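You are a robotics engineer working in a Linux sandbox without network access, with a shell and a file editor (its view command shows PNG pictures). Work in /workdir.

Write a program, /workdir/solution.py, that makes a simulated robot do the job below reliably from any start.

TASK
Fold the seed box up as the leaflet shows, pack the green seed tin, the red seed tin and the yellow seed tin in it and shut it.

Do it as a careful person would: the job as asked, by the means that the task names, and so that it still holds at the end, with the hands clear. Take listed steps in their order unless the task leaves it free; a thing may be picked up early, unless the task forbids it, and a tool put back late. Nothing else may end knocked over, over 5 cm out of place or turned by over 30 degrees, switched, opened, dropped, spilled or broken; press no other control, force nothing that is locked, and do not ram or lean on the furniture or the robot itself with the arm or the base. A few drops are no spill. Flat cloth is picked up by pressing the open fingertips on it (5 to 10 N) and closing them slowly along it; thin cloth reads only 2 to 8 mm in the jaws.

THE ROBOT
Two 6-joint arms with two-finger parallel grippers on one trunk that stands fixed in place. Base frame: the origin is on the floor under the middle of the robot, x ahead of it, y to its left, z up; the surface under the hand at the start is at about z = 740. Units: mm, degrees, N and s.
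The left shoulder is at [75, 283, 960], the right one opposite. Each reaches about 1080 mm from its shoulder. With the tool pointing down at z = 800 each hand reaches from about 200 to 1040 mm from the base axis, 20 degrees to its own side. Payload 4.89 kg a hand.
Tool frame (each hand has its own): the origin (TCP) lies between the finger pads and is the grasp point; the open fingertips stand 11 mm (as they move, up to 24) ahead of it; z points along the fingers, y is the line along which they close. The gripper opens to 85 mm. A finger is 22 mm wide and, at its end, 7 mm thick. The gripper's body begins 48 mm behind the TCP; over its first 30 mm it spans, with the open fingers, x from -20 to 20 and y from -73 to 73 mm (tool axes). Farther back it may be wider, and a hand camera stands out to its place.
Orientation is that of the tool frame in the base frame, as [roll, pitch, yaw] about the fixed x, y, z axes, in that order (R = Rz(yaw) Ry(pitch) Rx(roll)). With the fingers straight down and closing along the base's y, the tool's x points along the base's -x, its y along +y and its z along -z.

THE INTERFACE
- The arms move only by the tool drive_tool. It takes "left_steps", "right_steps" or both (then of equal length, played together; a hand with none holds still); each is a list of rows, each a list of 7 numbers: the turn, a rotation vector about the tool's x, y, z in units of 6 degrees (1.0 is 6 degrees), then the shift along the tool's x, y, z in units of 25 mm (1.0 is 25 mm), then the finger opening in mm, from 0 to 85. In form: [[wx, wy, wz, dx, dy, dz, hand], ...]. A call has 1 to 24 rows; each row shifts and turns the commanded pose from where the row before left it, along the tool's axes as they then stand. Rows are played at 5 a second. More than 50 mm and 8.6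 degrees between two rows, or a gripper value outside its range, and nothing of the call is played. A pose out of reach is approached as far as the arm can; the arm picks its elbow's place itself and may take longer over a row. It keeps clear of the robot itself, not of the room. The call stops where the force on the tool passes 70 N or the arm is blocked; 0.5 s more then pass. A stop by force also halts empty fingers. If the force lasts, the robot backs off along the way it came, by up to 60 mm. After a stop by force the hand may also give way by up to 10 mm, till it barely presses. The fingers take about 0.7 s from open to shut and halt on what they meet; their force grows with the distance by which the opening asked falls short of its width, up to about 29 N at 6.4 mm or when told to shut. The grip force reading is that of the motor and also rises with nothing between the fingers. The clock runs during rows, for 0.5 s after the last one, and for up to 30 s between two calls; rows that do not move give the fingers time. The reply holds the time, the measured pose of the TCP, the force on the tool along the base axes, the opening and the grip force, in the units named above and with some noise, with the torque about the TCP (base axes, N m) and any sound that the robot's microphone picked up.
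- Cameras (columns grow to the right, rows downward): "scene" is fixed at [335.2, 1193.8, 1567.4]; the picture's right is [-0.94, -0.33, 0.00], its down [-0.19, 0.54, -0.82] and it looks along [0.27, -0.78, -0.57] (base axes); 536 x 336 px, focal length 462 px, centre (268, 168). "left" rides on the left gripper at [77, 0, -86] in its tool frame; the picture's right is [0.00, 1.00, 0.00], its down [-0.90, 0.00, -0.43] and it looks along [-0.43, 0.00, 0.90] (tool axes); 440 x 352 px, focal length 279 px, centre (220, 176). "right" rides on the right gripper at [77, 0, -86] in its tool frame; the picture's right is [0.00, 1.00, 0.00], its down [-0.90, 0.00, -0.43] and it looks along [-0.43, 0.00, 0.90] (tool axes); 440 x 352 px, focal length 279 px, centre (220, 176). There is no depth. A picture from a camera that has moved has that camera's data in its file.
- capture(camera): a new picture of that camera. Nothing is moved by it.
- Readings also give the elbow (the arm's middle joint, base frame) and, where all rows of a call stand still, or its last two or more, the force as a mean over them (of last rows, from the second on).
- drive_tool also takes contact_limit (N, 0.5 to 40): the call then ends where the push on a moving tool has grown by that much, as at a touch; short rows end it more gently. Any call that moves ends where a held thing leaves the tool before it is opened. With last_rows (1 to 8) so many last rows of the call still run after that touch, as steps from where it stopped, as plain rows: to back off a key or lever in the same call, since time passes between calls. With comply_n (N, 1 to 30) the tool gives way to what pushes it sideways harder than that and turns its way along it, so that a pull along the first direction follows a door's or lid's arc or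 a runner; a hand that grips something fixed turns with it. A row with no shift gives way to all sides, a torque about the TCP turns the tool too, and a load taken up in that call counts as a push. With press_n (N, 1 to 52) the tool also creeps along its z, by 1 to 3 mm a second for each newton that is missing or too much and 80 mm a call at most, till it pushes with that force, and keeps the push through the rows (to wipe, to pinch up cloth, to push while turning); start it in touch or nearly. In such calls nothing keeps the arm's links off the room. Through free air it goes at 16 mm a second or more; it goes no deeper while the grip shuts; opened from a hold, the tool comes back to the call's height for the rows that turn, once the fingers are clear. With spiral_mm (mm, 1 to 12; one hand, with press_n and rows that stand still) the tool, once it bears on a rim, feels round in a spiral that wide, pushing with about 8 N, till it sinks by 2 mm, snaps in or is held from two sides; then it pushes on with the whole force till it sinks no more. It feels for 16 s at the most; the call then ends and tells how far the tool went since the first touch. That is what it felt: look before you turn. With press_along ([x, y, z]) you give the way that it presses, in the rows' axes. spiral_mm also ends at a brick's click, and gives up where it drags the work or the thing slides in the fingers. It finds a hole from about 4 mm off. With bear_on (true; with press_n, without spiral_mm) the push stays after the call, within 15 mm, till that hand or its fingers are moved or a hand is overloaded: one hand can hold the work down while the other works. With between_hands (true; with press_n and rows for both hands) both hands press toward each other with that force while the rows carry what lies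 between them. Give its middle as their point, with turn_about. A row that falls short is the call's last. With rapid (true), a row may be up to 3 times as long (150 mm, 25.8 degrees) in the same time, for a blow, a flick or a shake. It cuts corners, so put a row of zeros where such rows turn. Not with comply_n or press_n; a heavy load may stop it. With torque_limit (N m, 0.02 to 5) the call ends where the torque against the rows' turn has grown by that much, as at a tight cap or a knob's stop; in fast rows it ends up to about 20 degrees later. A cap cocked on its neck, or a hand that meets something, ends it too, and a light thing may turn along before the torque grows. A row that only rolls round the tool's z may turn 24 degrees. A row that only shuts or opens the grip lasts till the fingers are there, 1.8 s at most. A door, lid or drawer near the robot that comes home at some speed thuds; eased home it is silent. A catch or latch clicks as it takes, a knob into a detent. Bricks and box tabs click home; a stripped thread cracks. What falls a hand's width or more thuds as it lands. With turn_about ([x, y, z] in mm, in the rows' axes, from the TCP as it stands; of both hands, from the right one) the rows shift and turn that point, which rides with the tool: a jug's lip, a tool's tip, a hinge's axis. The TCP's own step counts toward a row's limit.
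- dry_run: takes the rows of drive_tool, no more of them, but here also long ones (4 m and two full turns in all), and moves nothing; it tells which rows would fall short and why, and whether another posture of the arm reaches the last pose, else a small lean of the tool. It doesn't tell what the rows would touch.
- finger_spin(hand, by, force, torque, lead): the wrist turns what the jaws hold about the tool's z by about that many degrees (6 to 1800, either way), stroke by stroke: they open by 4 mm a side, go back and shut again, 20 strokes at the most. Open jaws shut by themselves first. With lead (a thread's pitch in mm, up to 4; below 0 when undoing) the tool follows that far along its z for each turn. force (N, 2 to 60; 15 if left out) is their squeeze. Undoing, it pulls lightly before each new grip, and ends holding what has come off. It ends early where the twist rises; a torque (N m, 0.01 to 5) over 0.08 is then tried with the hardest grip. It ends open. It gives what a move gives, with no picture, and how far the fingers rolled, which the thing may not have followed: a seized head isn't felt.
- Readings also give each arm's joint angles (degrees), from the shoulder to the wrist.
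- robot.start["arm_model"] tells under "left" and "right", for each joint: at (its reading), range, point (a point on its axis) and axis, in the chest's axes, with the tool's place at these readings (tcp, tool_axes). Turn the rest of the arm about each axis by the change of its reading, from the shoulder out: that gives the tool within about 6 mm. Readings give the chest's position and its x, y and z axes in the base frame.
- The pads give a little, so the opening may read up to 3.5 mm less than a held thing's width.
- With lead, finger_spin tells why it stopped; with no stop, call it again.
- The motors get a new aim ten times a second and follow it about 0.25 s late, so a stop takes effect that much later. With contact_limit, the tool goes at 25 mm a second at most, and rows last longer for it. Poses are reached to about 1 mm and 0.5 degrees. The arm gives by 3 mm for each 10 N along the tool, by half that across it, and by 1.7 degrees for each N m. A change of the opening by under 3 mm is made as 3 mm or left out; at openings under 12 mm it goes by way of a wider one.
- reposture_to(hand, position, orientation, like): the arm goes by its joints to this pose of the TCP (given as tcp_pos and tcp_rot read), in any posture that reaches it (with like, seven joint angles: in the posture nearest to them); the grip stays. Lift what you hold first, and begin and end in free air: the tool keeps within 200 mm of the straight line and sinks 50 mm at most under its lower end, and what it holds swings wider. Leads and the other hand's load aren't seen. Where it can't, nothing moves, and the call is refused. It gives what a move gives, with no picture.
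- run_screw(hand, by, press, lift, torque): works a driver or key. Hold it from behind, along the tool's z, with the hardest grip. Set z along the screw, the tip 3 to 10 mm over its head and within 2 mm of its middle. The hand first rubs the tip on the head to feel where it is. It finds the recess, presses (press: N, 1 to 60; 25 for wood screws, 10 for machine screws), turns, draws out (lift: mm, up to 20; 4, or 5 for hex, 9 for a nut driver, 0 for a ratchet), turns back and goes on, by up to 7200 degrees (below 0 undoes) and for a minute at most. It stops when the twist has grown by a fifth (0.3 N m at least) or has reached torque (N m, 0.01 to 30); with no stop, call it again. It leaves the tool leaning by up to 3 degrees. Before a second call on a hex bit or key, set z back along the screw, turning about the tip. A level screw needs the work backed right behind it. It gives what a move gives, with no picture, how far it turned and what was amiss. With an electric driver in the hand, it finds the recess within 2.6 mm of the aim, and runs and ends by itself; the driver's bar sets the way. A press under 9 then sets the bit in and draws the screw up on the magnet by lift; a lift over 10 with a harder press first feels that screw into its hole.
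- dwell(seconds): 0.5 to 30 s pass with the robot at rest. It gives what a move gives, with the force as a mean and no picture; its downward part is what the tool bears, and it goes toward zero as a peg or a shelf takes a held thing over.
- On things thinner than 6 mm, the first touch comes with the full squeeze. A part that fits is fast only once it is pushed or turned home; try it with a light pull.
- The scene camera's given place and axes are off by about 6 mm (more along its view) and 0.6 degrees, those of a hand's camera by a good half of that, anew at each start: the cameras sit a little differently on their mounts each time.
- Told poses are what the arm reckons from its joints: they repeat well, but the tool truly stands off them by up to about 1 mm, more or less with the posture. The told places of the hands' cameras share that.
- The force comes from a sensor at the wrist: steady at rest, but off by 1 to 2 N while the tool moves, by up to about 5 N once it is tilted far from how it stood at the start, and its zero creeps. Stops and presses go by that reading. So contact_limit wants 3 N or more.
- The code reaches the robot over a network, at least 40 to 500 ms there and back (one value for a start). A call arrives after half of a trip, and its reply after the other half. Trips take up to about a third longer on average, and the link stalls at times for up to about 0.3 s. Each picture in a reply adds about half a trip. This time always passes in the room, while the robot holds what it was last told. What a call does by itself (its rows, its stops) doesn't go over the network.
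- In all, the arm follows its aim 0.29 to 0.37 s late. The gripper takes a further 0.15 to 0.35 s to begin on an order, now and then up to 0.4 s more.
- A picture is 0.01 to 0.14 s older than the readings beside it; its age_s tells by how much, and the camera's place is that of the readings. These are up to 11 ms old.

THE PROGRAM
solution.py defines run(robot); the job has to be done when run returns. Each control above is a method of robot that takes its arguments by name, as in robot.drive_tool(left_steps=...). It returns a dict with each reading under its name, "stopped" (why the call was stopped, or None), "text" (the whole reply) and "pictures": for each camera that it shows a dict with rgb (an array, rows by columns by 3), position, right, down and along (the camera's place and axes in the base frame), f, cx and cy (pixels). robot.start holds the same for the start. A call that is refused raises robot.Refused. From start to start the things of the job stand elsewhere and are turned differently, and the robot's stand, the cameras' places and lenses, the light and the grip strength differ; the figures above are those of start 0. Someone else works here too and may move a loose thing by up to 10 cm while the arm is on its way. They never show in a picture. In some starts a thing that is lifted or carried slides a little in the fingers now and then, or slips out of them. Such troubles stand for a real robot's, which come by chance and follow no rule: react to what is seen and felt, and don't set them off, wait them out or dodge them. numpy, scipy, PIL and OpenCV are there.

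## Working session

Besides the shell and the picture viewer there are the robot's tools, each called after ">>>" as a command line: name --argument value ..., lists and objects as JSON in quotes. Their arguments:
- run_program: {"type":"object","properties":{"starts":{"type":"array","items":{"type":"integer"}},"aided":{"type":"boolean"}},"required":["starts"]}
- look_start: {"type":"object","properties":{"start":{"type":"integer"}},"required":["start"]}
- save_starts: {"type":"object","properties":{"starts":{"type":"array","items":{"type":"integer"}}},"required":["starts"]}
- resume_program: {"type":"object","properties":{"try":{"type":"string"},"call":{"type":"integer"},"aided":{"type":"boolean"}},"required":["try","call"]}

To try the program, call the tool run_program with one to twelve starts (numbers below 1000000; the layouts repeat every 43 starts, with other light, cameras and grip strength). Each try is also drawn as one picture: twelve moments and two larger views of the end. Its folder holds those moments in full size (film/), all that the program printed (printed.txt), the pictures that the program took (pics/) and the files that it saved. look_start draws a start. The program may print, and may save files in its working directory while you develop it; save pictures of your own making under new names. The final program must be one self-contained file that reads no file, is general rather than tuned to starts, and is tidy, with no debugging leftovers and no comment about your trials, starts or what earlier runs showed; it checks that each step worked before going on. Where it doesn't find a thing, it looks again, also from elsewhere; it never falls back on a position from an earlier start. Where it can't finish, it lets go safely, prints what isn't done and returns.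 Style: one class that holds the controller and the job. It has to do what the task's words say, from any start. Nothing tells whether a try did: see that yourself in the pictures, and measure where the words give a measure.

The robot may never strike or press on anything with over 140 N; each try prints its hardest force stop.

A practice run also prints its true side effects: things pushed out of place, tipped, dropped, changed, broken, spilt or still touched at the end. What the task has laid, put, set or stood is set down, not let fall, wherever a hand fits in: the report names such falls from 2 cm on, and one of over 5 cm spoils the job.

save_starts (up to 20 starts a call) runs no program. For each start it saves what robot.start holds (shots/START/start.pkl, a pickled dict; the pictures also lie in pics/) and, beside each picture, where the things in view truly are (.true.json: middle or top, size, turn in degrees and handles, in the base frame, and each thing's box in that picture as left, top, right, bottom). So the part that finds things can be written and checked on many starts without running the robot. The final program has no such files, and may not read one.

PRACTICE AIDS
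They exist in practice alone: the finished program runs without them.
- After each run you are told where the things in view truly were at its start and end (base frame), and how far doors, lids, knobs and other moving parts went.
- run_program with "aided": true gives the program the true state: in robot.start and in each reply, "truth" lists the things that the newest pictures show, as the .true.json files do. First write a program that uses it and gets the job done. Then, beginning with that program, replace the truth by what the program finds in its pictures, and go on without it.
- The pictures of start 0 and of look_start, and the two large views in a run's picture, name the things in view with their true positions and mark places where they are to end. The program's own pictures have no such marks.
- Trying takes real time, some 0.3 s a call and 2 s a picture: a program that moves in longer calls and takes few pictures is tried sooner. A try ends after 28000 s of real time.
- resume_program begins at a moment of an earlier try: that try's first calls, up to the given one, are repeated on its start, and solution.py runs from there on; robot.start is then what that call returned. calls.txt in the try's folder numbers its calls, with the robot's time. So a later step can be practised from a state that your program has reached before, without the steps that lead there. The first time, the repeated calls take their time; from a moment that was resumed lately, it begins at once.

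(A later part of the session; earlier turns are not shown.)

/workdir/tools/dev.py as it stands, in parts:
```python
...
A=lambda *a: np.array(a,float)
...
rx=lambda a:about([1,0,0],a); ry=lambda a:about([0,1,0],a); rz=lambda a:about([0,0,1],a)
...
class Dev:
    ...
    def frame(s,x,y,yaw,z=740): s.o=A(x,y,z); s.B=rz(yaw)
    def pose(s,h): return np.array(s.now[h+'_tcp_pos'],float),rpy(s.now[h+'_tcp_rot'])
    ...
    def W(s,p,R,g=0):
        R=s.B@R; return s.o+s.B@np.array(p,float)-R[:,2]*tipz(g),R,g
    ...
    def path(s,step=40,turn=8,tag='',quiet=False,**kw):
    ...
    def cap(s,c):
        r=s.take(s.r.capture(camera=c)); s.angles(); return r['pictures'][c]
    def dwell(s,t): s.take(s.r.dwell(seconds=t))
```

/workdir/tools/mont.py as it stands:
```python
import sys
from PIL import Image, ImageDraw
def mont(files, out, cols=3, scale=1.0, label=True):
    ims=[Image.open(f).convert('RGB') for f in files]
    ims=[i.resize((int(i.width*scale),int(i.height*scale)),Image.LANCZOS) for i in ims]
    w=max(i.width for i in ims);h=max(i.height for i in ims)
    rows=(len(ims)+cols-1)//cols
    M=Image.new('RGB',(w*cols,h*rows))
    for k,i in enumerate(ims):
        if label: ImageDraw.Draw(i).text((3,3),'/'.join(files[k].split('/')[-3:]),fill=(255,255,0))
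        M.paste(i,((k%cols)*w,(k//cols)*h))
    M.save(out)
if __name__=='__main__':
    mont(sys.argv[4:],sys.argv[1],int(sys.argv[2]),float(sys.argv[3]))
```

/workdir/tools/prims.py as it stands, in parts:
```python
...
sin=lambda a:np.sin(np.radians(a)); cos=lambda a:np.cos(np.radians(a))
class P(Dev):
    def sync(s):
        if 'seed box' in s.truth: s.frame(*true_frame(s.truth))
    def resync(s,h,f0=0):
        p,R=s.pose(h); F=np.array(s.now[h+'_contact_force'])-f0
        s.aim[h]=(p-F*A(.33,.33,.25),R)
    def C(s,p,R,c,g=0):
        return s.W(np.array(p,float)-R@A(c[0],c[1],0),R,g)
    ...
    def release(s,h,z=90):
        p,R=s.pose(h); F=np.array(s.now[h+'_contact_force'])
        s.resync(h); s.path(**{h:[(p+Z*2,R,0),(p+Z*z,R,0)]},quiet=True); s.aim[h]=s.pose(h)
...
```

```bash
cd /workdir; for f in exp/e14.py exp/e13.py exp/e12.py exp/e10.py; do echo "#### $f"; cat $f; done
```

```text
#### exp/e14.py
import sys; sys.path.insert(0,'/workdir/tools')
from prims import *
H=A(0,91.4,1.5)
def run(robot):
    d=P(robot); W=d.W; d.frame(716,15,0); d.sync(); s=d; h='left'
    d.watch=('LLW','RLW','LF','L','BW','LBE')
    R=rz(-90)@D; e=A(0,1,0); cp=(-11,0)
    d.path(left=W([0,375,90],R))
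    s.lift(h,(0,315.6),e[:2],42.4,R,cp,20,top=40)
    c=A(0,315.6,1.5); r=32
    pt=lambda a:c+e*(r*cos(a)+1.5*sin(a))+Z*(r*sin(a)-1.5*cos(a))
    d.path(left=[d.C(pt(a),R,cp) for a in np.linspace(60,98,6)],tag='flap')
    d.path(left=[d.C(pt(a),R,cp) for a in (70,45,20)]+[d.C(pt(20)+e*15+Z*70,R,cp)],tag='off'); d.aim['left']=d.pose('left')
    d.release('right',100)
    d.hold('right',0,5,rx(20)@D,30); d.sync()
    R=rx(-20)@rz(-90)@D
    for su in (-1,1):
        Hh=A(su*96.5,88.3,10); pt=lambda a,w:W(Hh+40*A(-su*sin(a),cos(a),0)+A(su*(w/2+3)*(w>0),0,0),R,w)
        p=pt(35,0)
        d.path(left=[(p[0]+Z*80,R,0),p,pt(60,0)],quiet=True)
        d.path(left=[pt(60,w) for w in (20,35,50,65,65)]+[pt(a,65) for a in np.linspace(60,135,8)],quiet=True)
        d.path(left=[W([su*(99-w/2),55,10],R,w) for w in (40,30,20,12)]+[W([su*93.5,55,10],R,0)]*6,tag='pinch')
        d.path(left=[W([su*(101-w/2),55,10],R,w) for w in (25,40,40)]+[W([su*81,75,70],R,40),W([su*81,90,100],R,40)],tag='off')
    d.release('right',40); d.watch=('LLW','RLW','LF','L','BW','LBE','RBE')
    d.hold('right',30,30,rx(33)@D,30); d.sync()
    g=A(-91.5,235,12); R0=rx(-40)@rz(-90)@D
    d.path(left=[W(g+Z*80,R0,40),W(g,R0,40)])
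    d.path(left=[W(g,R0,0)]*5,tag='pinch')
    at=lambda a,w=0:W(H+rx(a)@(g-H),rx(a)@R0,w)
    d.path(left=[at(a) for a in np.linspace(0,90,16)[1:]],tag='lift')
    d.dwell(3)
    d.path(left=[at(a) for a in np.linspace(90,42,8)[1:]],tag='lower')
    p,R,_=at(42,40)
    d.path(left=[(p,R,40)]*3+[(p-R[:,2]*75,R,40)],tag='let go'); d.cap('left'); d.sync()
    d.release('right',90); Rr=rx(30)@D
    d.path(right=[d.C([0,-89,80],Rr,(0,-6.5)),d.C([0,-89,58],Rr,(0,-6.5))])
    d.path(right=[d.C([0,-89,56],Rr,(0,-6.5))]*8,press_n=30,along=[0,0,-1],bear_on=True,tag='hold')
    d.cap('right')
#### exp/e13.py
import sys; sys.path.insert(0,'/workdir/tools')
from prims import *
H=A(0,91.4,1.5)
def lidp(th,L,r):
    d=lambda a:A(0,cos(a),sin(a))
    return H+51*d(th)+r*d(th+L)+1.5*d(th+L-90)
def run(robot):
    d=P(robot); W=d.W; d.frame(716,14.5,0); d.sync()
    d.watch=('LLW','RLW','LF','L','BW','WT')
    d.release('right',90); Rr=rx(30)@D
    d.path(right=[d.C([0,-89,80],Rr,(0,-6.5)),d.C([0,-89,58],Rr,(0,-6.5))])
    d.path(right=[d.C([0,-89,56],Rr,(0,-6.5))]*8,press_n=30,along=[0,0,-1],bear_on=True,tag='hold')
    R=rx(-50)@D; cp=(0,-7)
    d.path(left=[W([0,260,260],rx(-10)@D),W([0,340,200],rx(-30)@D),d.C(lidp(20,0,150),R,cp)],tag='behind')
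    for seg in (((35,0),(50,0),(65,0),(80,3),(90,8)),((91,20),(91,35))):
        d.path(left=[d.C(lidp(*x,135),R,cp) for x in seg],step=12,tag='raise')
    for L,l in ((45,-45),(55,-40),(62,-35)):
        d.path(left=d.C(lidp(91,L,135),rx(l)@D,cp),step=5,tag=f'shut {L}')
    d.cap('right')
    p,Rr=d.pose('right'); d.resync('right')
    d.path(right=[(p+Z*2,Rr,0),(p+A(0,-40,20),Rr,0),W([0,-170,80],rx(20)@D)],tag='out'); d.aim['right']=d.pose('right')
    d.cap('right')
    for L,l in ((70,-30),(78,-27),(84,-25),(90,-25)):
        d.path(left=d.C(lidp(91,L,135),rx(l)@D,cp),step=5,contact_limit=10,tag=f'shut {L}')
    d.path(left=[d.C(lidp(91,90,135),rx(l)@D,cp)]*8,press_n=15,along=[0,0,-1],tag='press')
    d.cap('right')
    d.release('left',120); d.cap('left'); d.dwell(5); d.cap('right')
#### exp/e12.py
import sys; sys.path.insert(0,'/workdir/tools')
from prims import *
H=A(0,91.4,1.5)
def lidp(th,L,r):
    d=lambda a:A(0,cos(a),sin(a))
    return H+51*d(th)+r*d(th+L)+1.5*d(th+L-90)
def run(robot):
    d=P(robot); W=d.W; d.frame(716,15,0); d.sync()
    d.watch=('LLW','RLW','LF','L','BW','LBE')
    R=rz(-90)@D; c=A(0,315.6,1.5); e=A(0,1,0); r=32; cp=(-11,0)
    pt=lambda a:c+e*(r*cos(a)+1.5*sin(a))+Z*(r*sin(a)-1.5*cos(a))
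    d.path(left=[d.C(pt(a),R,cp) for a in np.linspace(75,165,8)],quiet=True)
    d.path(left=[d.C(pt(165),R,cp)]*8,press_n=15,along=[0,0,-1],bear_on=True,quiet=True); d.dwell(8); d.resync('left')
    d.path(left=[d.C(pt(a),R,cp) for a in np.linspace(165,80,5)[1:]]+[d.C(pt(80)+e*15+Z*50,R,cp)],tag='off'); d.aim['left']=d.pose('left')
    d.release('right',100)
    d.hold('right',0,5,rx(20)@D,30); d.sync()
    R=rx(-20)@rz(-90)@D; d.watch=('LBE','RBE','LS','RS','WT')
    for su in (-1,1):
        Hh=A(su*96.5,88.3,10); pt=lambda a,w:W(Hh+40*A(-su*sin(a),cos(a),0)+A(su*(w/2+3)*(w>0),0,0),R,w)
        p=pt(35,0)
        d.path(left=[(p[0]+Z*80,R,0),p,pt(60,0)],tag='ear')
        d.path(left=[pt(60,w) for w in (20,35,50,65,65)],tag='open')
        d.path(left=[pt(a,65) for a in np.linspace(60,135,8)],tag='round')
        d.path(left=[W([su*(99-w/2),55,10],R,w) for w in (40,30,20,12)]+[W([su*93.5,55,10],R,0)]*15,tag='pinch')
        d.path(left=[W([su*(101-w/2),55,10],R,w) for w in (25,40,40)]+[W([su*81,75,70],R,40),W([su*81,90,100],R,40)],tag='off')
    d.release('right',40); d.watch=('LLW','RLW','LF','L','BW','LBE','RBE')
    d.hold('right',30,30,rx(33)@D,30); d.sync()
    g=A(-91.5,235,12); R0=rx(-40)@rz(-90)@D
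    d.path(left=[W(g+Z*80,R0,40),W(g,R0,40)])
    d.path(left=[W(g,R0,0)]*5,tag='pinch')
    at=lambda a,w=0:W(H+rx(a)@(g-H),rx(a)@R0,w)
    for a0,a1 in ((0,30),(30,60),(60,90)):
        d.path(left=[at(a) for a in np.linspace(a0,a1,7)[1:]],tag='lift')
    d.dwell(5)
    d.path(left=[at(a) for a in np.linspace(90,55,7)[1:]],tag='lower')
    p,R,_=at(55,40)
    d.path(left=[(p,R,40)]*3+[(p-R[:,2]*75,R,40)],tag='let go'); d.cap('left'); d.sync()
    R=rx(-50)@D; cp=(0,-7)
    d.path(left=[W([0,260,260],rx(-10)@D),W([0,340,200],rx(-30)@D),d.C(lidp(25,0,150),R,cp)],tag='behind'); d.cap('left')
    for seg in (((35,0),(50,0),(65,0)),((80,3),(90,8)),((91,20),(91,35))):
        d.path(left=[d.C(lidp(*x,135),R,cp) for x in seg],step=12,tag='raise')
    p,Rr=d.pose('right'); d.resync('right')
    d.path(right=[(p+Z*3,Rr,0),W([30,-30,65],Rr),W([30,-130,100],Rr),W([0,-200,80],rx(20)@D)],tag='out'); d.aim['right']=d.pose('right')
    d.cap('right')
    for L,l in ((45,-45),(55,-40),(65,-35),(72,-30),(78,-27),(84,-25),(90,-25)):
        d.path(left=d.C(lidp(91,L,135),rx(l)@D,cp),step=5,contact_limit=10,tag=f'shut {L}')
    d.path(left=[d.C(lidp(91,90,135),rx(l)@D,cp)]*8,press_n=15,along=[0,0,-1],tag='press')
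    d.cap('right')
    d.release('left',120); d.cap('left'); d.dwell(5); d.cap('right')
#### exp/e10.py
import sys; sys.path.insert(0,'/workdir/tools')
from prims import *
def over(s,h,c,e,L,R,peak=165,N=20,stay=0):
    sx=np.sign(-R[:,0]@A(*e,0)); sy=-np.sign(R[2,1]) if abs(R[2,1])>.05 else 0
    cp=(11*sx,5*sy)
    s.lift(h,c,e,L,R,cp,N,top=40)
    s.sync(); c=A(*c,1.5); e=A(*e,0); r=L-8
    pt=lambda a:c+e*(r*cos(a)+1.5*sin(a))+Z*(r*sin(a)-1.5*cos(a))
    s.path(**{h:[s.C(pt(a),R,cp) for a in np.linspace(60,peak,12)]},tag='fold')
    s.path(**{h:[s.C(pt(peak),R,cp)]*8},press_n=15,along=[0,0,-1],bear_on=True,tag='flat')
    if stay: s.dwell(stay); s.log('stay')
    s.resync(h)
    s.path(**{h:[s.C(pt(a),R,cp) for a in np.linspace(peak,80,5)[1:]]+[s.C(pt(80)+e*15,R,cp),s.C(pt(80)+e*15+Z*50,R,cp)]},tag='off')
    s.aim[h]=s.pose(h)
def run(robot):
    d=P(robot); W=d.W; d.frame(712,14.5,0); d.sync()
    d.watch=('LS','RS','FW','WT','IW')
    d.path(right=[W([0,-86,80],D),W([0,-86,58],D)])
    d.path(right=[W([0,-86,56],D)]*8,press_n=20,along=[0,0,-1],tag='seat')
    d.release('right',100); d.cap('right')
    d.release('left',100)
    RL=rx(-20)@D; RR=rx(30)@D
    d.path(left=W([-150,260,100],RL))
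    d.path(right=W([0,185,100],RR))
    d.hold('right',0,185,RR,45); d.cap('left'); d.sync()
    d.watch=('LLW','RLW','LF','L','BW')
    over(d,'left',(-92,240),(-1,0),40,RL)
    d.cap('left')
    d.path(left=W([150,240,90],RL))
    over(d,'left',(92,240),(1,0),40,RL,stay=8)
    d.cap('left')
    R=rz(-90)@D
    d.path(left=W([0,375,90],R))
    over(d,'left',(0,315.6),(0,1),42.4,R)
    d.cap('left'); d.cap('scene')
```

>>> resume_program --try "runs/017_start10" --call 103 --aided true

```text
start 10: the program ran to its end; ended at 276 s after 31 calls; force stops 0; side effects: seedbox roll is still touched; picture: runs/023_start10/film.png
truly, at the start (base frame, mm): seed box middle [707.0, 12.0, 741.0], turned 0.0 degrees; seed tin middle [604.0, -266.0, 749.0], turned 28.0 degrees; seed box inside top [707.0, 13.0, 743.0], turned 0.0 degrees; seed tin middle [945.0, -106.0, 749.0], turned -3.0 degrees; seed tin middle [936.0, -251.0, 749.0], turned 124.0 degrees; seed box left back ear middle [586.0, 129.0, 741.0], turned to 0.0 degrees (shut 90.0, open 0.0); seed box left lid wing middle [596.0, 245.0, 741.0], turned to 0.0 degrees (shut 90.0, open 0.0); seed box inner wall middle [706.0, -163.0, 741.0], turned to -0.0 degrees (shut 90.0, open 0.0); seed box wall top middle [707.0, -134.0, 741.0], turned to -0.0 degrees (shut 90.0, open 0.0); seed box left front ear middle [585.0, -105.0, 741.0], turned to -0.0 degrees (shut 90.0, open 0.0); seed box front wall middle [707.0, -106.0, 741.0], turned to -0.0 degrees (shut 90.0, open 0.0); seed box left side middle [585.0, 12.0, 741.0], turned to 0.0 degrees (shut 90.0, open 0.0); seed box back wall middle [708.0, 129.0, 741.0], turned to -0.0 degrees (shut 90.0, open 0.0); seed box lid middle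 [708.0, 241.0, 741.0], turned to 0.0 degrees (shut 90.0, open 0.0); seed box lid flap middle [709.0, 349.0, 741.0], turned to 0.0 degrees (shut 90.0, open 0.0); seed box right front ear middle [829.0, -106.0, 741.0], turned to -0.0 degrees (shut 90.0, open 0.0)
truly, at the end (base frame, mm): seed box middle [714.0, 14.0, 741.0], turned 0.0 degrees; seed tin middle [604.0, -266.0, 749.0], turned 28.0 degrees; seed box inside top [714.0, 16.0, 743.0], turned 0.0 degrees; seed tin middle [945.0, -106.0, 749.0], turned -3.0 degrees; seed tin middle [936.0, -251.0, 749.0], turned 124.0 degrees; seed box wall top middle [715.0, -74.0, 792.0], turned to 94.3 degrees (shut 90.0, open 0.0); seed box front wall middle [715.0, -77.0, 767.0], turned to 90.0 degrees (shut 90.0, open 0.0); seed box inner wall middle [715.0, -70.0, 767.0], turned to 84.9 degrees (shut 90.0, open 0.0); seed box left front ear middle [648.0, -75.0, 767.0], turned to 89.6 degrees (shut 90.0, open 0.0); seed box left lid wing middle [621.0, 210.0, 838.0], turned to 89.5 degrees (shut 90.0, open 0.0); seed box lid flap middle [712.0, 293.0, 890.0], turned to 47.7 degrees (shut 90.0, open 0.0); seed box right side middle [810.0, 15.0, 767.0], turned to 91.0 degrees (shut 90.0, open 0.0); seed box left side middle [618.0, 14.0, 767.0], turned to 89.7 degrees (shut 90.0, open 0.0); seed box lid middle [713.0, 219.0, 820.0], turned to -0.6 degrees (shut 90.0, open 0.0); seed box left back ear middle [645.0, 96.0, 767.0], turned to 101.5 degrees (shut 90.0, open 0.0); seed box right back ear middle [781.0, 101.0, 767.0], turned to 94.6 degrees (shut 90.0, open 0.0)
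truly, parts that move: seed box left back ear turns from 90 (shut) to 0 (open) degrees: 0 at the start, 0 to 172 on the way, 101.5 at the end; seed box left lid wing turns from 90 (shut) to 0 (open) degrees: 0 at the start, 0 to 172 on the way, 89.5 at the end; seed box inner wall turns from 90 (shut) to 0 (open) degrees: -0 at the start, -0 to 102 on the way, 84.9 at the end; seed box wall top turns from 90 (shut) to 0 (open) degrees: -0 at the start, -0 to 94.3 on the way, 94.3 at the end; seed box left front ear turns from 90 (shut) to 0 (open) degrees: -0 at the start, -0 to 90.4 on the way, 89.6 at the end; seed box front wall turns from 90 (shut) to 0 (open) degrees: -0 at the start, -0 to 90.3 on the way, 90 at the end; seed box left side turns from 90 (shut) to 0 (open) degrees: 0 at the start, 0 to 89.7 on the way, 89.7 at the end; seed box back wall turns from 90 (shut) to 0 (open) degrees: -0 at the start, -0.3 to 88.7 on the way, 35.1 at the end
92.0 L=0.2 LF=47.8 RLW=103.0
 221.8 hold |l F[0.  0.5 1.1] |r tip[0.6 5.1 1.9] err[0. 0. 0.] F[-9.6 -3.4 30.3] w0.0 [714.0, 14.0, 741.0] 0.0 t0 BW=0.1 LBE=69.7 L=-0.1 LF=47.7 RLW=103.0
 235.5 pinch |l tip[-92.1  54.8   9.4] err[ 1.2 -0.1 -0.3] F[ 5.5  0.8 -0.4] w9.3 |r F[-5.7 -2.3 29.5] [715.0, 14.0, 741.0] 0.0 t0 BW=0.1 LBE=172.0 LLW=92.0 L=-0.1 RLW=103.0
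 237.5 off |l tip[-82.2  89.6 100.2] err[-1.2 -0.4  0.2] F[0.1 1.  0.8] w40.3 |r F[-5.  -2.8 28.6] [715.0, 14.0, 741.0] 0.0 t0 BW=0.1 LBE=101.8 LLW=92.0 L=-0.1 RLW=103.0
 246.2 pinch |l tip[94.9 54.  10.6] err[ 1.3 -0.9  0.9] F[5.8 1.5 0.3] w9.3 |r F[-5.6 -2.2 29.2] [715.0, 14.0, 741.0] 0.0 t0 BW=0.1 LBE=101.6 L=-0.1 RLW=103.0
 248.1 off |l tip[ 80.4  89.8 100.3] err[-0.5 -0.1  0.3] F[ 1.1  0.7 -0.1] w40.0 |r F[-5.  -2.4 28.6] [715.0, 14.0, 741.0] 0.0 t0 BW=0.1 LBE=101.6 L=-0.1 RLW=103.0
 252.8 hold |l F[0.6 0.5 0.6] |r tip[30.4 29.5  3. ] err[0. 0. 0.] F[-10.9  -2.1  29.6] w0.0 [715.0, 14.0, 741.0] 0.0 t0 BW=0.1 LBE=101.6 L=-0.1 RBE=94.7 RLW=103.0
 256.1  |l tip[-92.  234.3  12.2] err[-0.5 -0.7  0.2] F[1.  0.5 0.9] w40.0 |r F[-9.9 -1.3 29.4] [715.0, 14.0, 741.0] 0.0 t0 BW=0.1 LBE=101.6 LLW=92.0 L=-0.1 LF=47.7 RBE=94.7
 257.8 pinch |l tip[-91.5 233.5  12.6] err[-0.1 -1.4  0.6] F[ 4.1 -2.1  1. ] w2.9 |r F[-9.6 -1.6 29.6] [715.0, 14.0, 741.0] 0.0 t0 BW=0.2 LBE=101.6 LLW=89.3 L=-0.2 LF=47.7 RBE=94.7
 261.6 lift |l tip[-91.7  82.1 143.2] err[-0.4  1.1 -1.8] F[ 4.   2.4 -9. ] w3.2 |r F[-8.   1.8 30. ] [715.0, 15.0, 741.0] 1.0 t0 BW=88.7 LBE=101.6 LLW=88.8 L=1.2 LF=47.7 RBE=94.6
 267.4 lower |l tip[-92.3 189.5 105.7] err[-0.9 -1.4  0.4] F[ 0.3 -2.  -1.2] w3.2 |r F[-7.4 -0.4 29.5] [715.0, 14.0, 741.0] 1.0 t0 BW=42.3 LBE=101.6 LLW=89.4 L=-0.1 LF=47.7 RBE=94.6
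 270.1 let go |l tip[-91.6 188.5 180.1] err[-0.1  0.1 -0.2] F[ 0.2  1.1 -0.2] w40.0 |r F[-6.7  0.5 29. ] [715.0, 15.0, 741.0] 1.0 t0 BW=35.4 LBE=101.5 LLW=89.5 L=-0.4 LF=47.7 RBE=94.6
       ([715.0, 15.0, 741.0], 1.0, 0) BW=35 FW=90 IW=95 LBE=102 LFE=90 LLW=90 LS=89 L=-0 LF=48 RBE=95 RS=91 WT=84
 273.6  |l F[0.4 0.9 0.2] |r tip[ -0.1 -82.9  61.5] err[-0.1  0.4  0.2] F[-1.6  1.  -0.4] w0.0 [714.0, 14.0, 741.0] 0.0 t0 LBE=101.5 LLW=89.5 L=-0.6 LF=47.7 RBE=94.6 RLW=102.9
 276.0 hold |l F[0.2 0.5 0.6] |r tip[ -0.3 -82.2  52.9] err[0. 0. 0.] F[-10.3   1.1  29.2] w0.0 [714.0, 14.0, 741.0] 0.0 t0 LBE=101.5 LLW=89.5 L=-0.6 LF=47.7 RBE=94.6 RLW=102.9
       ([714.0, 14.0, 741.0], 0.0, 0) FW=90 IW=85 LBE=102 LFE=90 LLW=90 LS=90 L=-1 LF=48 RBE=95 RLW=103 RS=91 WT=94
```

```bash
cd /workdir; tail -3 runs/023_start10/calls.txt | cut -c1-200; cat > exp/e15.py <<'E'
import sys; sys.path.insert(0,'/workdir/tools')
from prims import *
H=A(0,91.4,1.5); dd=lambda a:A(0,cos(a),sin(a))
def lidp(th,L,r): return H+51*dd(th)+r*dd(th+L)+1.5*dd(th+L-90)
def flapp(L,LF,s): return H+51*dd(90)+173.2*dd(90+L)+s*dd(90+L+LF)+1.5*dd(L+LF)
def run(robot):
    d=P(robot); W=d.W; d.frame(714.5,14.5,0); d.sync(); print(d.o)
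    d.watch=('LF','L','BW')
    R=rx(-55)@D; cp=(0,-7); r=72; w=79
    d.path(left=[W([0,260,260],rx(-10)@D),W([0,340,190],rx(-30)@D),d.C(lidp(18,0,190),R,cp),d.C(lidp(20,0,r+7),R,cp)],tag='behind')
    d.path(left=[d.C(lidp(*x,r+7),R,cp) for x in ((35,0),(50,0),(65,0),(80,3),(90,8),(91,20),(91,30))],step=12,tag='raise')
    d.path(left=[d.C(lidp(91,30,r+7),R,(0,-7-g/2),g) for g in (15,30,45,60,w,w)],tag='open')
    def span(L,gap=1):
        f=lidp(90,L,r); l=-np.degrees(np.arccos((92.9+gap-f[1])/w))
        return d.C(f,rx(l)@D,(0,-w/2),w)
    d.path(left=[span(40,4),span(46,3)],step=5,tag='46'); d.cap('right')
    p,Rr=d.pose('right'); d.resync('right'); Rr=rx(30)@D; c=(0,6.5)
    d.path(right=[(p+Z*2,d.aim['right'][1],0),d.C([0,-110,75],Rr,c),d.C([0,-150,100],Rr,c)],tag='out'); d.aim['right']=d.pose('right')
    d.cap('right')
    d.path(left=[span(L) for L in (52,58,64,70)],step=5,tag='70'); d.cap('right')
    s=28; o=A(0,3,0)
    d.path(right=[d.C(flapp(70,30,s),Rr,c)]+[d.C(flapp(70,a,s),Rr,c) for a in (45,60,75)],step=8,tag='flap')
    d.path(right=[d.C(flapp(70,a,s)+o,Rr,c) for a in (90,100,108)],step=4,tag='flap'); d.cap('right')
    d.path(left=[span(L) for L in (72,74,77)],right=[d.C(flapp(L,a,s)+o,Rr,c) for L,a in ((72,107),(74,106),(77,104))],step=4,tag='down')
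    d.path(left=[span(L) for L in (79,81,83)],right=[d.C(A(0,v,63.5),Rr,c) for v in (-77,-79,-84)],step=2,tag='in')
    d.path(right=d.C([0,-130,80],Rr,c),tag='away'); d.cap('right')
    d.path(left=[span(L) for L in (86,89,92)],step=2,tag='shut')
    d.path(right=[d.C([0,-70,85],Rr,(0,-6.5)),d.C([0,-70,60],Rr,(0,-6.5))])
    d.path(right=[d.C([0,-70,57],Rr,(0,-6.5))]*8,press_n=12,along=[0,0,-1],tag='press')
    p,R,_=span(92,6)
    d.path(left=[(p,R,w),(p+Z*100,R,w)],tag='left off')
    d.release('right',100); d.cap('left'); d.dwell(5); d.cap('right')
E
cp exp/e15.py solution.py
```

```text
132 273.6 s drive_tool
133 276.0 s drive_tool
134 276.1 s capture
```

>>> resume_program --try "runs/023_start10" --call 134 --aided true

```text
start 10: the program crashed; ended at 312 s after 19 calls; force stops 0; side effects: seedbox lid is still touched; picture: runs/024_start10/film.png
truly, at the start (base frame, mm): seed box middle [707.0, 12.0, 741.0], turned 0.0 degrees; seed tin middle [604.0, -266.0, 749.0], turned 28.0 degrees; seed box inside top [707.0, 13.0, 743.0], turned 0.0 degrees; seed tin middle [945.0, -106.0, 749.0], turned -3.0 degrees; seed tin middle [936.0, -251.0, 749.0], turned 124.0 degrees; seed box left back ear middle [586.0, 129.0, 741.0], turned to 0.0 degrees (shut 90.0, open 0.0); seed box left lid wing middle [596.0, 245.0, 741.0], turned to 0.0 degrees (shut 90.0, open 0.0); seed box inner wall middle [706.0, -163.0, 741.0], turned to -0.0 degrees (shut 90.0, open 0.0); seed box wall top middle [707.0, -134.0, 741.0], turned to -0.0 degrees (shut 90.0, open 0.0); seed box left front ear middle [585.0, -105.0, 741.0], turned to -0.0 degrees (shut 90.0, open 0.0); seed box front wall middle [707.0, -106.0, 741.0], turned to -0.0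 degrees (shut 90.0, open 0.0); seed box left side middle [585.0, 12.0, 741.0], turned to 0.0 degrees (shut 90.0, open 0.0); seed box back wall middle [708.0, 129.0, 741.0], turned to -0.0 degrees (shut 90.0, open 0.0); seed box lid middle [708.0, 241.0, 741.0], turned to 0.0 degrees (shut 90.0, open 0.0); seed box lid flap middle [709.0, 349.0, 741.0], turned to 0.0 degrees (shut 90.0, open 0.0); seed box right front ear middle [829.0, -106.0, 741.0], turned to -0.0 degrees (shut 90.0, open 0.0)
truly, at the end (base frame, mm): seed box middle [713.0, -131.0, 741.0], turned 0.0 degrees; seed box inside top [713.0, -129.0, 743.0], turned 0.0 degrees; seed tin middle [945.0, -106.0, 749.0], turned -3.0 degrees; seed box back wall middle [713.0, -23.0, 762.0], turned to 51.2 degrees (shut 90.0, open 0.0); seed box right back ear middle [781.0, -44.0, 767.0], turned to 94.2 degrees (shut 90.0, open 0.0); seed box left back ear middle [644.0, -48.0, 767.0], turned to 101.0 degrees (shut 90.0, open 0.0); seed box lid middle [713.0, 23.0, 863.0], turned to 18.7 degrees (shut 90.0, open 0.0); seed box right side middle [809.0, -130.0, 767.0], turned to 90.9 degrees (shut 90.0, open 0.0); seed box left side middle [617.0, -131.0, 767.0], turned to 89.8 degrees (shut 90.0, open 0.0); seed box right lid wing middle [800.0, 6.0, 873.0], turned to 102.8 degrees (shut 90.0, open 0.0); seed box lid flap middle [713.0, 43.0, 963.0], turned to 47.5 degrees (shut 90.0, open 0.0); leaflet middle [1022.0, 178.0, 873.0], turned -97.0 degrees
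truly, parts that move: seed box left back ear turns from 90 (shut) to 0 (open) degrees: 0 at the start, 0 to 172 on the way, 101 at the end; seed box left lid wing turns from 90 (shut) to 0 (open) degrees: 0 at the start, 0 to 92 on the way, 89.5 at the end; seed box inner wall turns from 90 (shut) to 0 (open) degrees: -0 at the start, -0 to 85 on the way, 84.4 at the end; seed box wall top turns from 90 (shut) to 0 (open) degrees: -0 at the start, -0 to 94.8 on the way, 94.8 at the end; seed box left front ear turns from 90 (shut) to 0 (open) degrees: -0 at the start, -0 to 89.6 on the way, 89.6 at the end; seed box front wall turns from 90 (shut) to 0 (open) degrees: -0 at the start, -0 to 90 on the way, 89.5 at the end; seed box left side turns from 90 (shut) to 0 (open) degrees: 0 at the start, 0 to 89.8 on the way, 89.8 at the end; seed box back wall turns from 90 (shut) to 0 (open) degrees: -0 at the start, -0.2 to 90.8 on the way, 51.2 at the end
8 1.5 0.1] w79.7 |r tip[ -0.  -90.   60.6] err[-0.  -0.3  0.3] F[-1.8  0.7 -0.5] w0.0 [713.0, -123.0, 741.0] 0.0 t0 BW=54.7 L=19.6 LF=47.5
 305.5 away |l F[1.1 1.7 0.2] |r tip[   0.2 -136.1   76.7] err[ 0.1 -0.5 -0.1] F[-2.1  0.6 -0.4] w0.0 [713.0, -124.0, 741.0] 0.0 t0 BW=54.2 L=19.5 LF=47.5
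       ([713.0, -125.0, 741.0], 0.0, 0) BW=54 IW=84 LBE=101 LLW=90 LS=90 L=19 LF=48 RBE=94 RLW=103 RS=91 WT=95
 307.7 shut |l tip[ 0.5 57.3 39.4] err[0.4 0.6 0.8] F[1.1 1.1 0.7] w79.7 |r F[-1.7  0.1 -0.4] [713.0, -127.0, 741.0] 0.0 t0 BW=52.3 L=19.2 LF=47.5
 310.0  |l F[0.7 1.  1. ] |r tip[  0.7 -65.5  63.5] err[ 0.7 -1.1  0.2] F[-1.2  0.1 -0.2] w0.0 [713.0, -130.0, 741.0] 0.0 t0 BW=51.6 L=18.9 LF=47.5
 312.3 press |l F[0.8 0.7 1.1] |r tip[  0.3 -65.6  19.3] err[0. 0. 0.] F[-1.7  0.1 -0.6] w0.0 [713.0, -131.0, 741.0] 0.0 t0 BW=51.2 L=18.7 LF=47.5
solution.py:14: RuntimeWarning: invalid value encountered in arccos
  f=lidp(90,L,r); l=-np.degrees(np.arccos((92.9+gap-f[1])/w))
  r = _umath_linalg.det(a, signature=signature)
Traceback (most recent call last):
  File "solution.py", line 31, in run
    d.path(left=[(p,R,w),(p+Z*100,R,w)],tag='left off')
    ~~~~~~^^^^^^^^^^^^^^^^^^^^^^^^^^^^^^^^^^^^^^^^^^^^^
  File "/workdir/tools/dev.py", line 50, in path
    ns[k]=max(ns[k],int(np.ceil(max(np.linalg.norm(p-p0)/step,np.degrees(Rot.from_matrix(R0.T@R).magnitude())/turn)-1e-6)))
                                                                         ~~~~~~~~~~~~~~~^^^^^^^^
  File "scipy/spatial/transform/_rotation.pyx", line 1159, in scipy.spatial.transform._rotation.Rotation.from_matrix
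numpy.linalg.LinAlgError: SVD did not converge
```

```bash
cd /workdir; head -24 runs/024_start10/printed.txt | cut -c1-220; ls runs/024_start10/pics; cat tools/last.sh
```

```text
[714.4  14.4 740. ]
 281.5 behind |l tip[  0.2 218.1  38.9] err[0.2 0.  0.1] F[1.6 1.1 0.7] w0.0 |r F[-9.2  0.1 29.3] [715.0, 14.0, 741.0] 0.0 t0 BW=40.5 L=0.4 LF=47.6
 286.3 raise |l tip[  0.5  56.5 115.8] err[0.4 1.4 0.6] F[2.6 2.8 1.6] w0.0 |r F[-8.6 -1.2 28.9] [715.0, 14.0, 742.0] 0.0 t0 BW=90.8 L=28.7 LF=47.6
 288.3 open |l tip[ 0.5 78.8 84.4] err[0.4 0.8 1.2] F[2.7 1.7 2.9] w80.0 |r F[-9.  -1.5 28.3] [715.0, 14.0, 741.0] 0.0 t0 BW=90.8 L=28.7 LF=47.6
 289.7 46 |l tip[ 0.9 70.1 76.7] err[0.8 1.6 1. ] F[2.5 2.8 1.7] w80.0 |r F[-8.4 -1.  28.3] [715.0, 14.0, 742.0] 0.0 t0 BW=90.8 L=42.5 LF=47.6
       ([715.0, 14.0, 742.0], 0.0, 0) BW=91 FW=90 IW=84 LBE=102 LLW=90 LS=90 L=42 LF=48 RBE=99 RLW=103 RS=91 WT=95
 292.3 out |l F[1.8 1.7 1. ] |r tip[  -3.8 -154.6   90.1] err[-3.7  1.3 -6.5] F[-2.2  1.2 -0.4] w0.0 [714.0, -75.0, 741.0] 0.0 t0 BW=61.2 L=21.3 LF=47.5
       ([714.0, -75.0, 741.0], 0.0, 0) BW=61 FW=90 IW=84 LBE=101 LFE=90 LLW=90 LS=90 L=21 RBE=94 RLW=103 RS=91 WT=95
 295.2 70 |l tip[ 0.4 59.  60.9] err[ 0.4 -0.2  0.7] F[1.  1.  0.6] w79.7 |r F[-2.1  0.9 -0.4] [714.0, -105.0, 742.0] 0.0 t0 BW=58.0 L=20.6
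       ([714.0, -105.0, 741.0], 0.0, 0) BW=58 FW=90 IW=84 LBE=101 LLW=90 LS=90 L=21 LF=48 RBE=94 RLW=103 RS=91 WT=95
 298.1 flap |l F[0.6 0.9 0.4] |r tip[ -0.3 -94.7  86.9] err[-0.3 -0.3  0.5] F[-2.2 -0.5 -0.3] w0.0 [714.0, -109.0, 741.0] 0.0 t0 BW=56.9 L=20.2 LF=47.5
 300.1 flap |l F[0.9 0.9 0.6] |r tip[ -0.1 -77.1  80.4] err[-0.1 -0.6 -0.2] F[-2.1 -0.5 -0.3] w0.0 [713.0, -110.0, 741.0] 0.0 t0 BW=56.4 L=20.1 LF=47.5
       ([713.0, -110.0, 741.0], 0.0, 0) BW=56 LBE=101 LLW=90 LS=90 L=20 LF=48 RBE=94 RLW=103 RS=91
 302.4 down |l tip[ 0.3 57.5 55.4] err[ 0.3 -0.3  0.9] F[0.5 1.6 0.1] w79.7 |r tip[  0.4 -81.4  60.7] err[ 0.3 -0.3  0.5] F[-1.8  0.3 -0.8] w0.0 [713.0, -118.0, 741.0] 0.0 t0 BW=55.6 L=19.8 LF=47.5
 304.3 in |l tip[ 0.3 57.2 50.2] err[0.3 0.1 1.3] F[0.8 1.5 0.1] w79.7 |r tip[ -0.  -90.   60.6] err[-0.  -0.3  0.3] F[-1.8  0.7 -0.5] w0.0 [713.0, -123.0, 741.0] 0.0 t0 BW=54.7 L=19.6 LF=47.5
 305.5 away |l F[1.1 1.7 0.2] |r tip[   0.2 -136.1   76.7] err[ 0.1 -0.5 -0.1] F[-2.1  0.6 -0.4] w0.0 [713.0, -124.0, 741.0] 0.0 t0 BW=54.2 L=19.5 LF=47.5
       ([713.0, -125.0, 741.0], 0.0, 0) BW=54 IW=84 LBE=101 LLW=90 LS=90 L=19 LF=48 RBE=94 RLW=103 RS=91 WT=95
 307.7 shut |l tip[ 0.5 57.3 39.4] err[0.4 0.6 0.8] F[1.1 1.1 0.7] w79.7 |r F[-1.7  0.1 -0.4] [713.0, -127.0, 741.0] 0.0 t0 BW=52.3 L=19.2 LF=47.5
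 310.0  |l F[0.7 1.  1. ] |r tip[  0.7 -65.5  63.5] err[ 0.7 -1.1  0.2] F[-1.2  0.1 -0.2] w0.0 [713.0, -130.0, 741.0] 0.0 t0 BW=51.6 L=18.9 LF=47.5
 312.3 press |l F[0.8 0.7 1.1] |r tip[  0.3 -65.6  19.3] err[0. 0. 0.] F[-1.7  0.1 -0.6] w0.0 [713.0, -131.0, 741.0] 0.0 t0 BW=51.2 L=18.7 LF=47.5
solution.py:14: RuntimeWarning: invalid value encountered in arccos
  f=lidp(90,L,r); l=-np.degrees(np.arccos((92.9+gap-f[1])/w))
numpy/linalg/_linalg.py:2431: RuntimeWarning: invalid value encountered in det
  r = _umath_linalg.det(a, signature=signature)
176_right.json
176_right.png
182_right.json
182_right.png
184_right.json
184_right.png
186_right.json
186_right.png
189_right.json
189_right.png
194_right.json
194_right.png
#!/bin/bash
# head of the last run's print and a montage of its pictures
cd /workdir; R=$(ls -d runs/* | tail -1)
n=$(wc -c < $R/printed.txt); [ $n -gt 3000 ] && head -c $((n-2900)) $R/printed.txt
python3 tools/mont.py tmp/m.png ${1:-3} ${2:-1} $(ls $R/pics/*.png | grep -v /000_ | tail -${3:-9})
```

```bash
cd /workdir; cat exp/e11.py; cat tools/model.py; cat runs/023_start10/calls.txt | tail -8
```

```text
import sys; sys.path.insert(0,'/workdir/tools')
from prims import *
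import model
H=A(0,91.4,1.5)
def run(robot):
    d=P(robot); W=d.W; d.frame(716,15,0); d.sync()
    d.watch=('LLW','RLW','LF','L','BW')
    d.path(left=W([0,296,60],rz(-90)@D)) if 0 else None
    R=rz(-90)@D; c=A(0,315.6,1.5); e=A(0,1,0); r=32; cp=(-11,0)
    pt=lambda a:c+e*(r*cos(a)+1.5*sin(a))+Z*(r*sin(a)-1.5*cos(a))
    d.path(left=[d.C(pt(a),R,cp) for a in np.linspace(75,165,8)])
    d.path(left=[d.C(pt(165),R,cp)]*8,press_n=15,along=[0,0,-1],bear_on=True,tag='flat'); d.dwell(8); d.resync('left')
    d.path(left=[d.C(pt(a),R,cp) for a in np.linspace(165,80,5)[1:]]+[d.C(pt(80)+e*15+Z*50,R,cp)],tag='off'); d.aim['left']=d.pose('left')
    d.release('right',100)
    d.hold('right',0,30,rx(22)@D,30); d.sync()
    g=A(0,312.5,14)
    d.path(left=[W(g+Z*60,D,40),W(g,rx(10)@D,40)])
    d.path(left=[W(g,rx(10)@D,0)]*5,tag='pinch')
    d.path(left=[W(H+rx(a)@(g-H),rx(10+a*.9)@D,0) for a in np.linspace(0,55,12)[1:]],tag='lift')
    d.path(left=[W(H+rx(a)@(g-H),rx(10+a*.9)@D,0) for a in np.linspace(55,25,4)[1:]],tag='lower')
    a=25; R=rx(10+a*.9)@D; p=H+rx(a)@(g-H)
    d.path(left=[W(p,R,40)]*3+[W(p-R[:,2]*55,R,40)],tag='let go')
    R=rx(-45)@D; pt=lambda a,r:H+r*A(0,cos(a),sin(a))
    d.path(left=[W([0,360,130],rx(-20)@D),W([0,350,25],R)],tag='behind'); d.cap('left')
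    for seg in (((5,195),(20,195),(35,195)),((50,190),(65,180)),((80,170),(90,160)),((98,160),)):
        d.path(left=[W(pt(*x),R) for x in seg],step=12,tag='raise')
    d.dwell(5); d.cap('scene')
    d.path(left=[W(pt(a,r),R) for a,r in ((80,170),(60,190),(40,210),(25,240))],step=25,tag='back')
    d.release('right',120); d.cap('right'); d.sync()
    B=lambda x,y,z:d.B.T@(A(x,y,740+z)-d.o)
    R=rz(20)@ry(-20)@D
    d.path(right=[W(B(945,-106,110),R),W(B(945,-106,24),R)])
    d.path(right=[W(B(945,-106,22),R)]*5,press_n=8,along=[0,0,-1],tag='on tin')
    t=d.tip('right')
    d.path(right=W(t+A(-80,-30,0),R),step=10,press_n=8,along=[0,0,-1],tag='drag'); d.release('right',130); d.cap('right')
    print(d.tins)
    far=min(d.tins,key=lambda x:np.hypot(x['centre'][0]-865,x['centre'][1]+136))
    tins=[(604,-266,28),(*far['centre'][:2],far['yaw']),(936,-251,124)]
    for (x,y,yaw),(u,v,t) in zip(tins,((0,50,0),(38,-24,90),(-38,-24,90))):
        yaw=(yaw-t+90)%180-90+t
        R=d.B.T@rz(yaw)@D; p=B(x,y,0); w=54
        C=lambda p,R,g=0:W(p,R,w)[:2]+(g,)
        print(model.arm('right',*C(p+Z*100,R)[:2])['margin'])
        d.path(right=[C(p+Z*90,R,80),C(p+Z*30,R,80),C(p+Z*4,R,80)],tag='at')
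        r=d.path(right=[C(p+Z*4,R)]*5,tag='grip')
        R2=rz(t)@D
        d.path(right=[C(p+Z*90,R),C([u,v,90],R2),C([u,v,14],R2)],tag='over')
        d.path(right=C([u,v,5],R2),step=4,contact_limit=4,tag='down')
        p,R=d.aim['right']
        d.path(right=[(p,R,63)]*4+[(p+Z*90,R,63)],tag='off')
    d.cap('right')
import numpy as np
from dev import *
def arm(h,p,R):
    """returns dict of joint points, reach margin, joint angles"""
    sg=1 if h=='left' else -1
    S=A(60,420*sg,960); w2=p-242*R[:,2]
    d=w2[:2]-S[:2]; r=np.hypot(*d)
    a=np.arctan2(d[1],d[0])+sg*np.arcsin(min(1,134/r))
    f=A(np.cos(a),np.sin(a),0); n=A(-np.sin(a),np.cos(a),0)
    d5=unit(np.cross(R[:,2],n))
    w1=w2-100*d5; w1b=w1+sg*127*n
    q=A((w1-S)@f,w1[2]-S[2]); L=np.hypot(*q)
    c=np.clip((425**2+L*L-392.2**2)/(2*425*L),-1,1); e=np.arctan2(q[1],q[0])+np.arccos(c)
    E=S+425*(np.cos(e)*f+np.sin(e)*A(0,0,1))
    j6=np.degrees(np.arctan2(-R[:,1]@d5*-1,-R[:,0]@d5))
    return dict(S=S,E=E,w1b=w1b,w1=w1,w2=w2,n=n*sg,d5=d5,margin=817.2-L,j6=j6,j5=np.degrees(np.arccos(R[:,2]@n)))
def seg(a,b,r,k=None):
    k=k or int(np.linalg.norm(b-a)/(r*0.7))+2
    return [np.r_[a+(b-a)*t,r] for t in np.linspace(0,1,k)]
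def hand_local(w):
    t=tipz(w); s=[]; yr=37-(85.4-w)/2; dz=t-11.4
    phi=np.radians(46*(85-w)/85)
    for sy in (1,-1):
        y0=w/2
        for x in (-7.7,0,7.7): s+=seg(A(x,sy*(y0+3.3),t-3.3),A(x,sy*(y0+3.3),t-37),3.3)
        s+=seg(A(0,sy*(y0+7),t-11),A(0,sy*(y0+7),t-37),6)
        fj=A(0,sy*(13.2+yr),t-44.5); fo=A(0,sy*(31.2+yr),t-51)
        dj=A(0,sy*(30.6+31.5*np.cos(phi)+3.7*np.sin(phi)),-83+31.5*np.sin(phi)-3.7*np.cos(phi))
        for x in (-13,13): s+=seg(fj+A(x,0,0),A(x,sy*13.2,-77),6.5)
        for x in (-7,7): s+=seg(fj+A(x,0,0),fo+A(x,0,0),7)+seg(fo+A(x,0,0),dj+A(x,0,0),7)+seg(dj+A(x,0,0),A(x,sy*30,-83),8)
    s+=seg(A(0,0,-100),A(0,0,-200),40)
    s+=[A(-38,0,-88,20),A(-38,0,-105,20),A(83,0,-98,23),A(55,0,-115,12)]
    return np.array(s)
def spheres(h,p,R,w):
    L=hand_local(w); G=np.c_[L[:,:3]@R.T+p,L[:,3]]
    a=arm(h,p,R); z=R[:,2]
    s=seg(a['w2']+45*z,a['w2']-15*z,44)+seg(a['w2'],a['w1']-15*a['d5'],44)+seg(a['w1'],a['w1b']+15*a['n'],44)+seg(a['w1b'],a['E'],45)+seg(a['E'],a['E']-135*a['n'],62)+seg(a['E']-135*a['n'],a['S']-135*a['n'],58)
    return G,np.array(s),a
def gap(a,b): return (np.linalg.norm(a[:,None,:3]-b[None,:,:3],axis=2)-a[:,None,3]-b[None,:,3]).min()
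def check(l,r):
    Gl,Al,al=spheres('left',*l); Gr,Ar,ar=spheres('right',*r)
    return dict(gap=gap(np.r_[Gl,Al],np.r_[Gr,Ar]),ml=al['margin'],mr=ar['margin'],jl=al['j6'],jr=ar['j6'],low=min((Al[:,2]-Al[:,3]).min(),(Ar[:,2]-Ar[:,3]).min())-740)
if __name__=='__main__':
    for h,p,R in (('left',A(590.9,343.9,1075.4),D),('right',A(659.1,-238.4,971.9),D),('left',A(900.2,150.1,959.1),ry(-30)@D),('right',A(795,69.7,820),ry(10)@D),('right',A(930.2,5.7,986.9),ry(-20.8)@D),('right',A(773.2,110,819.1),ry(9.2)@D)):
        print(arm(h,p,R))
127 265.2 s dwell
128 267.4 s drive_tool
129 270.1 s drive_tool
130 270.2 s capture
131 271.9 s drive_tool
132 273.6 s drive_tool
133 276.0 s drive_tool
134 276.1 s capture
```

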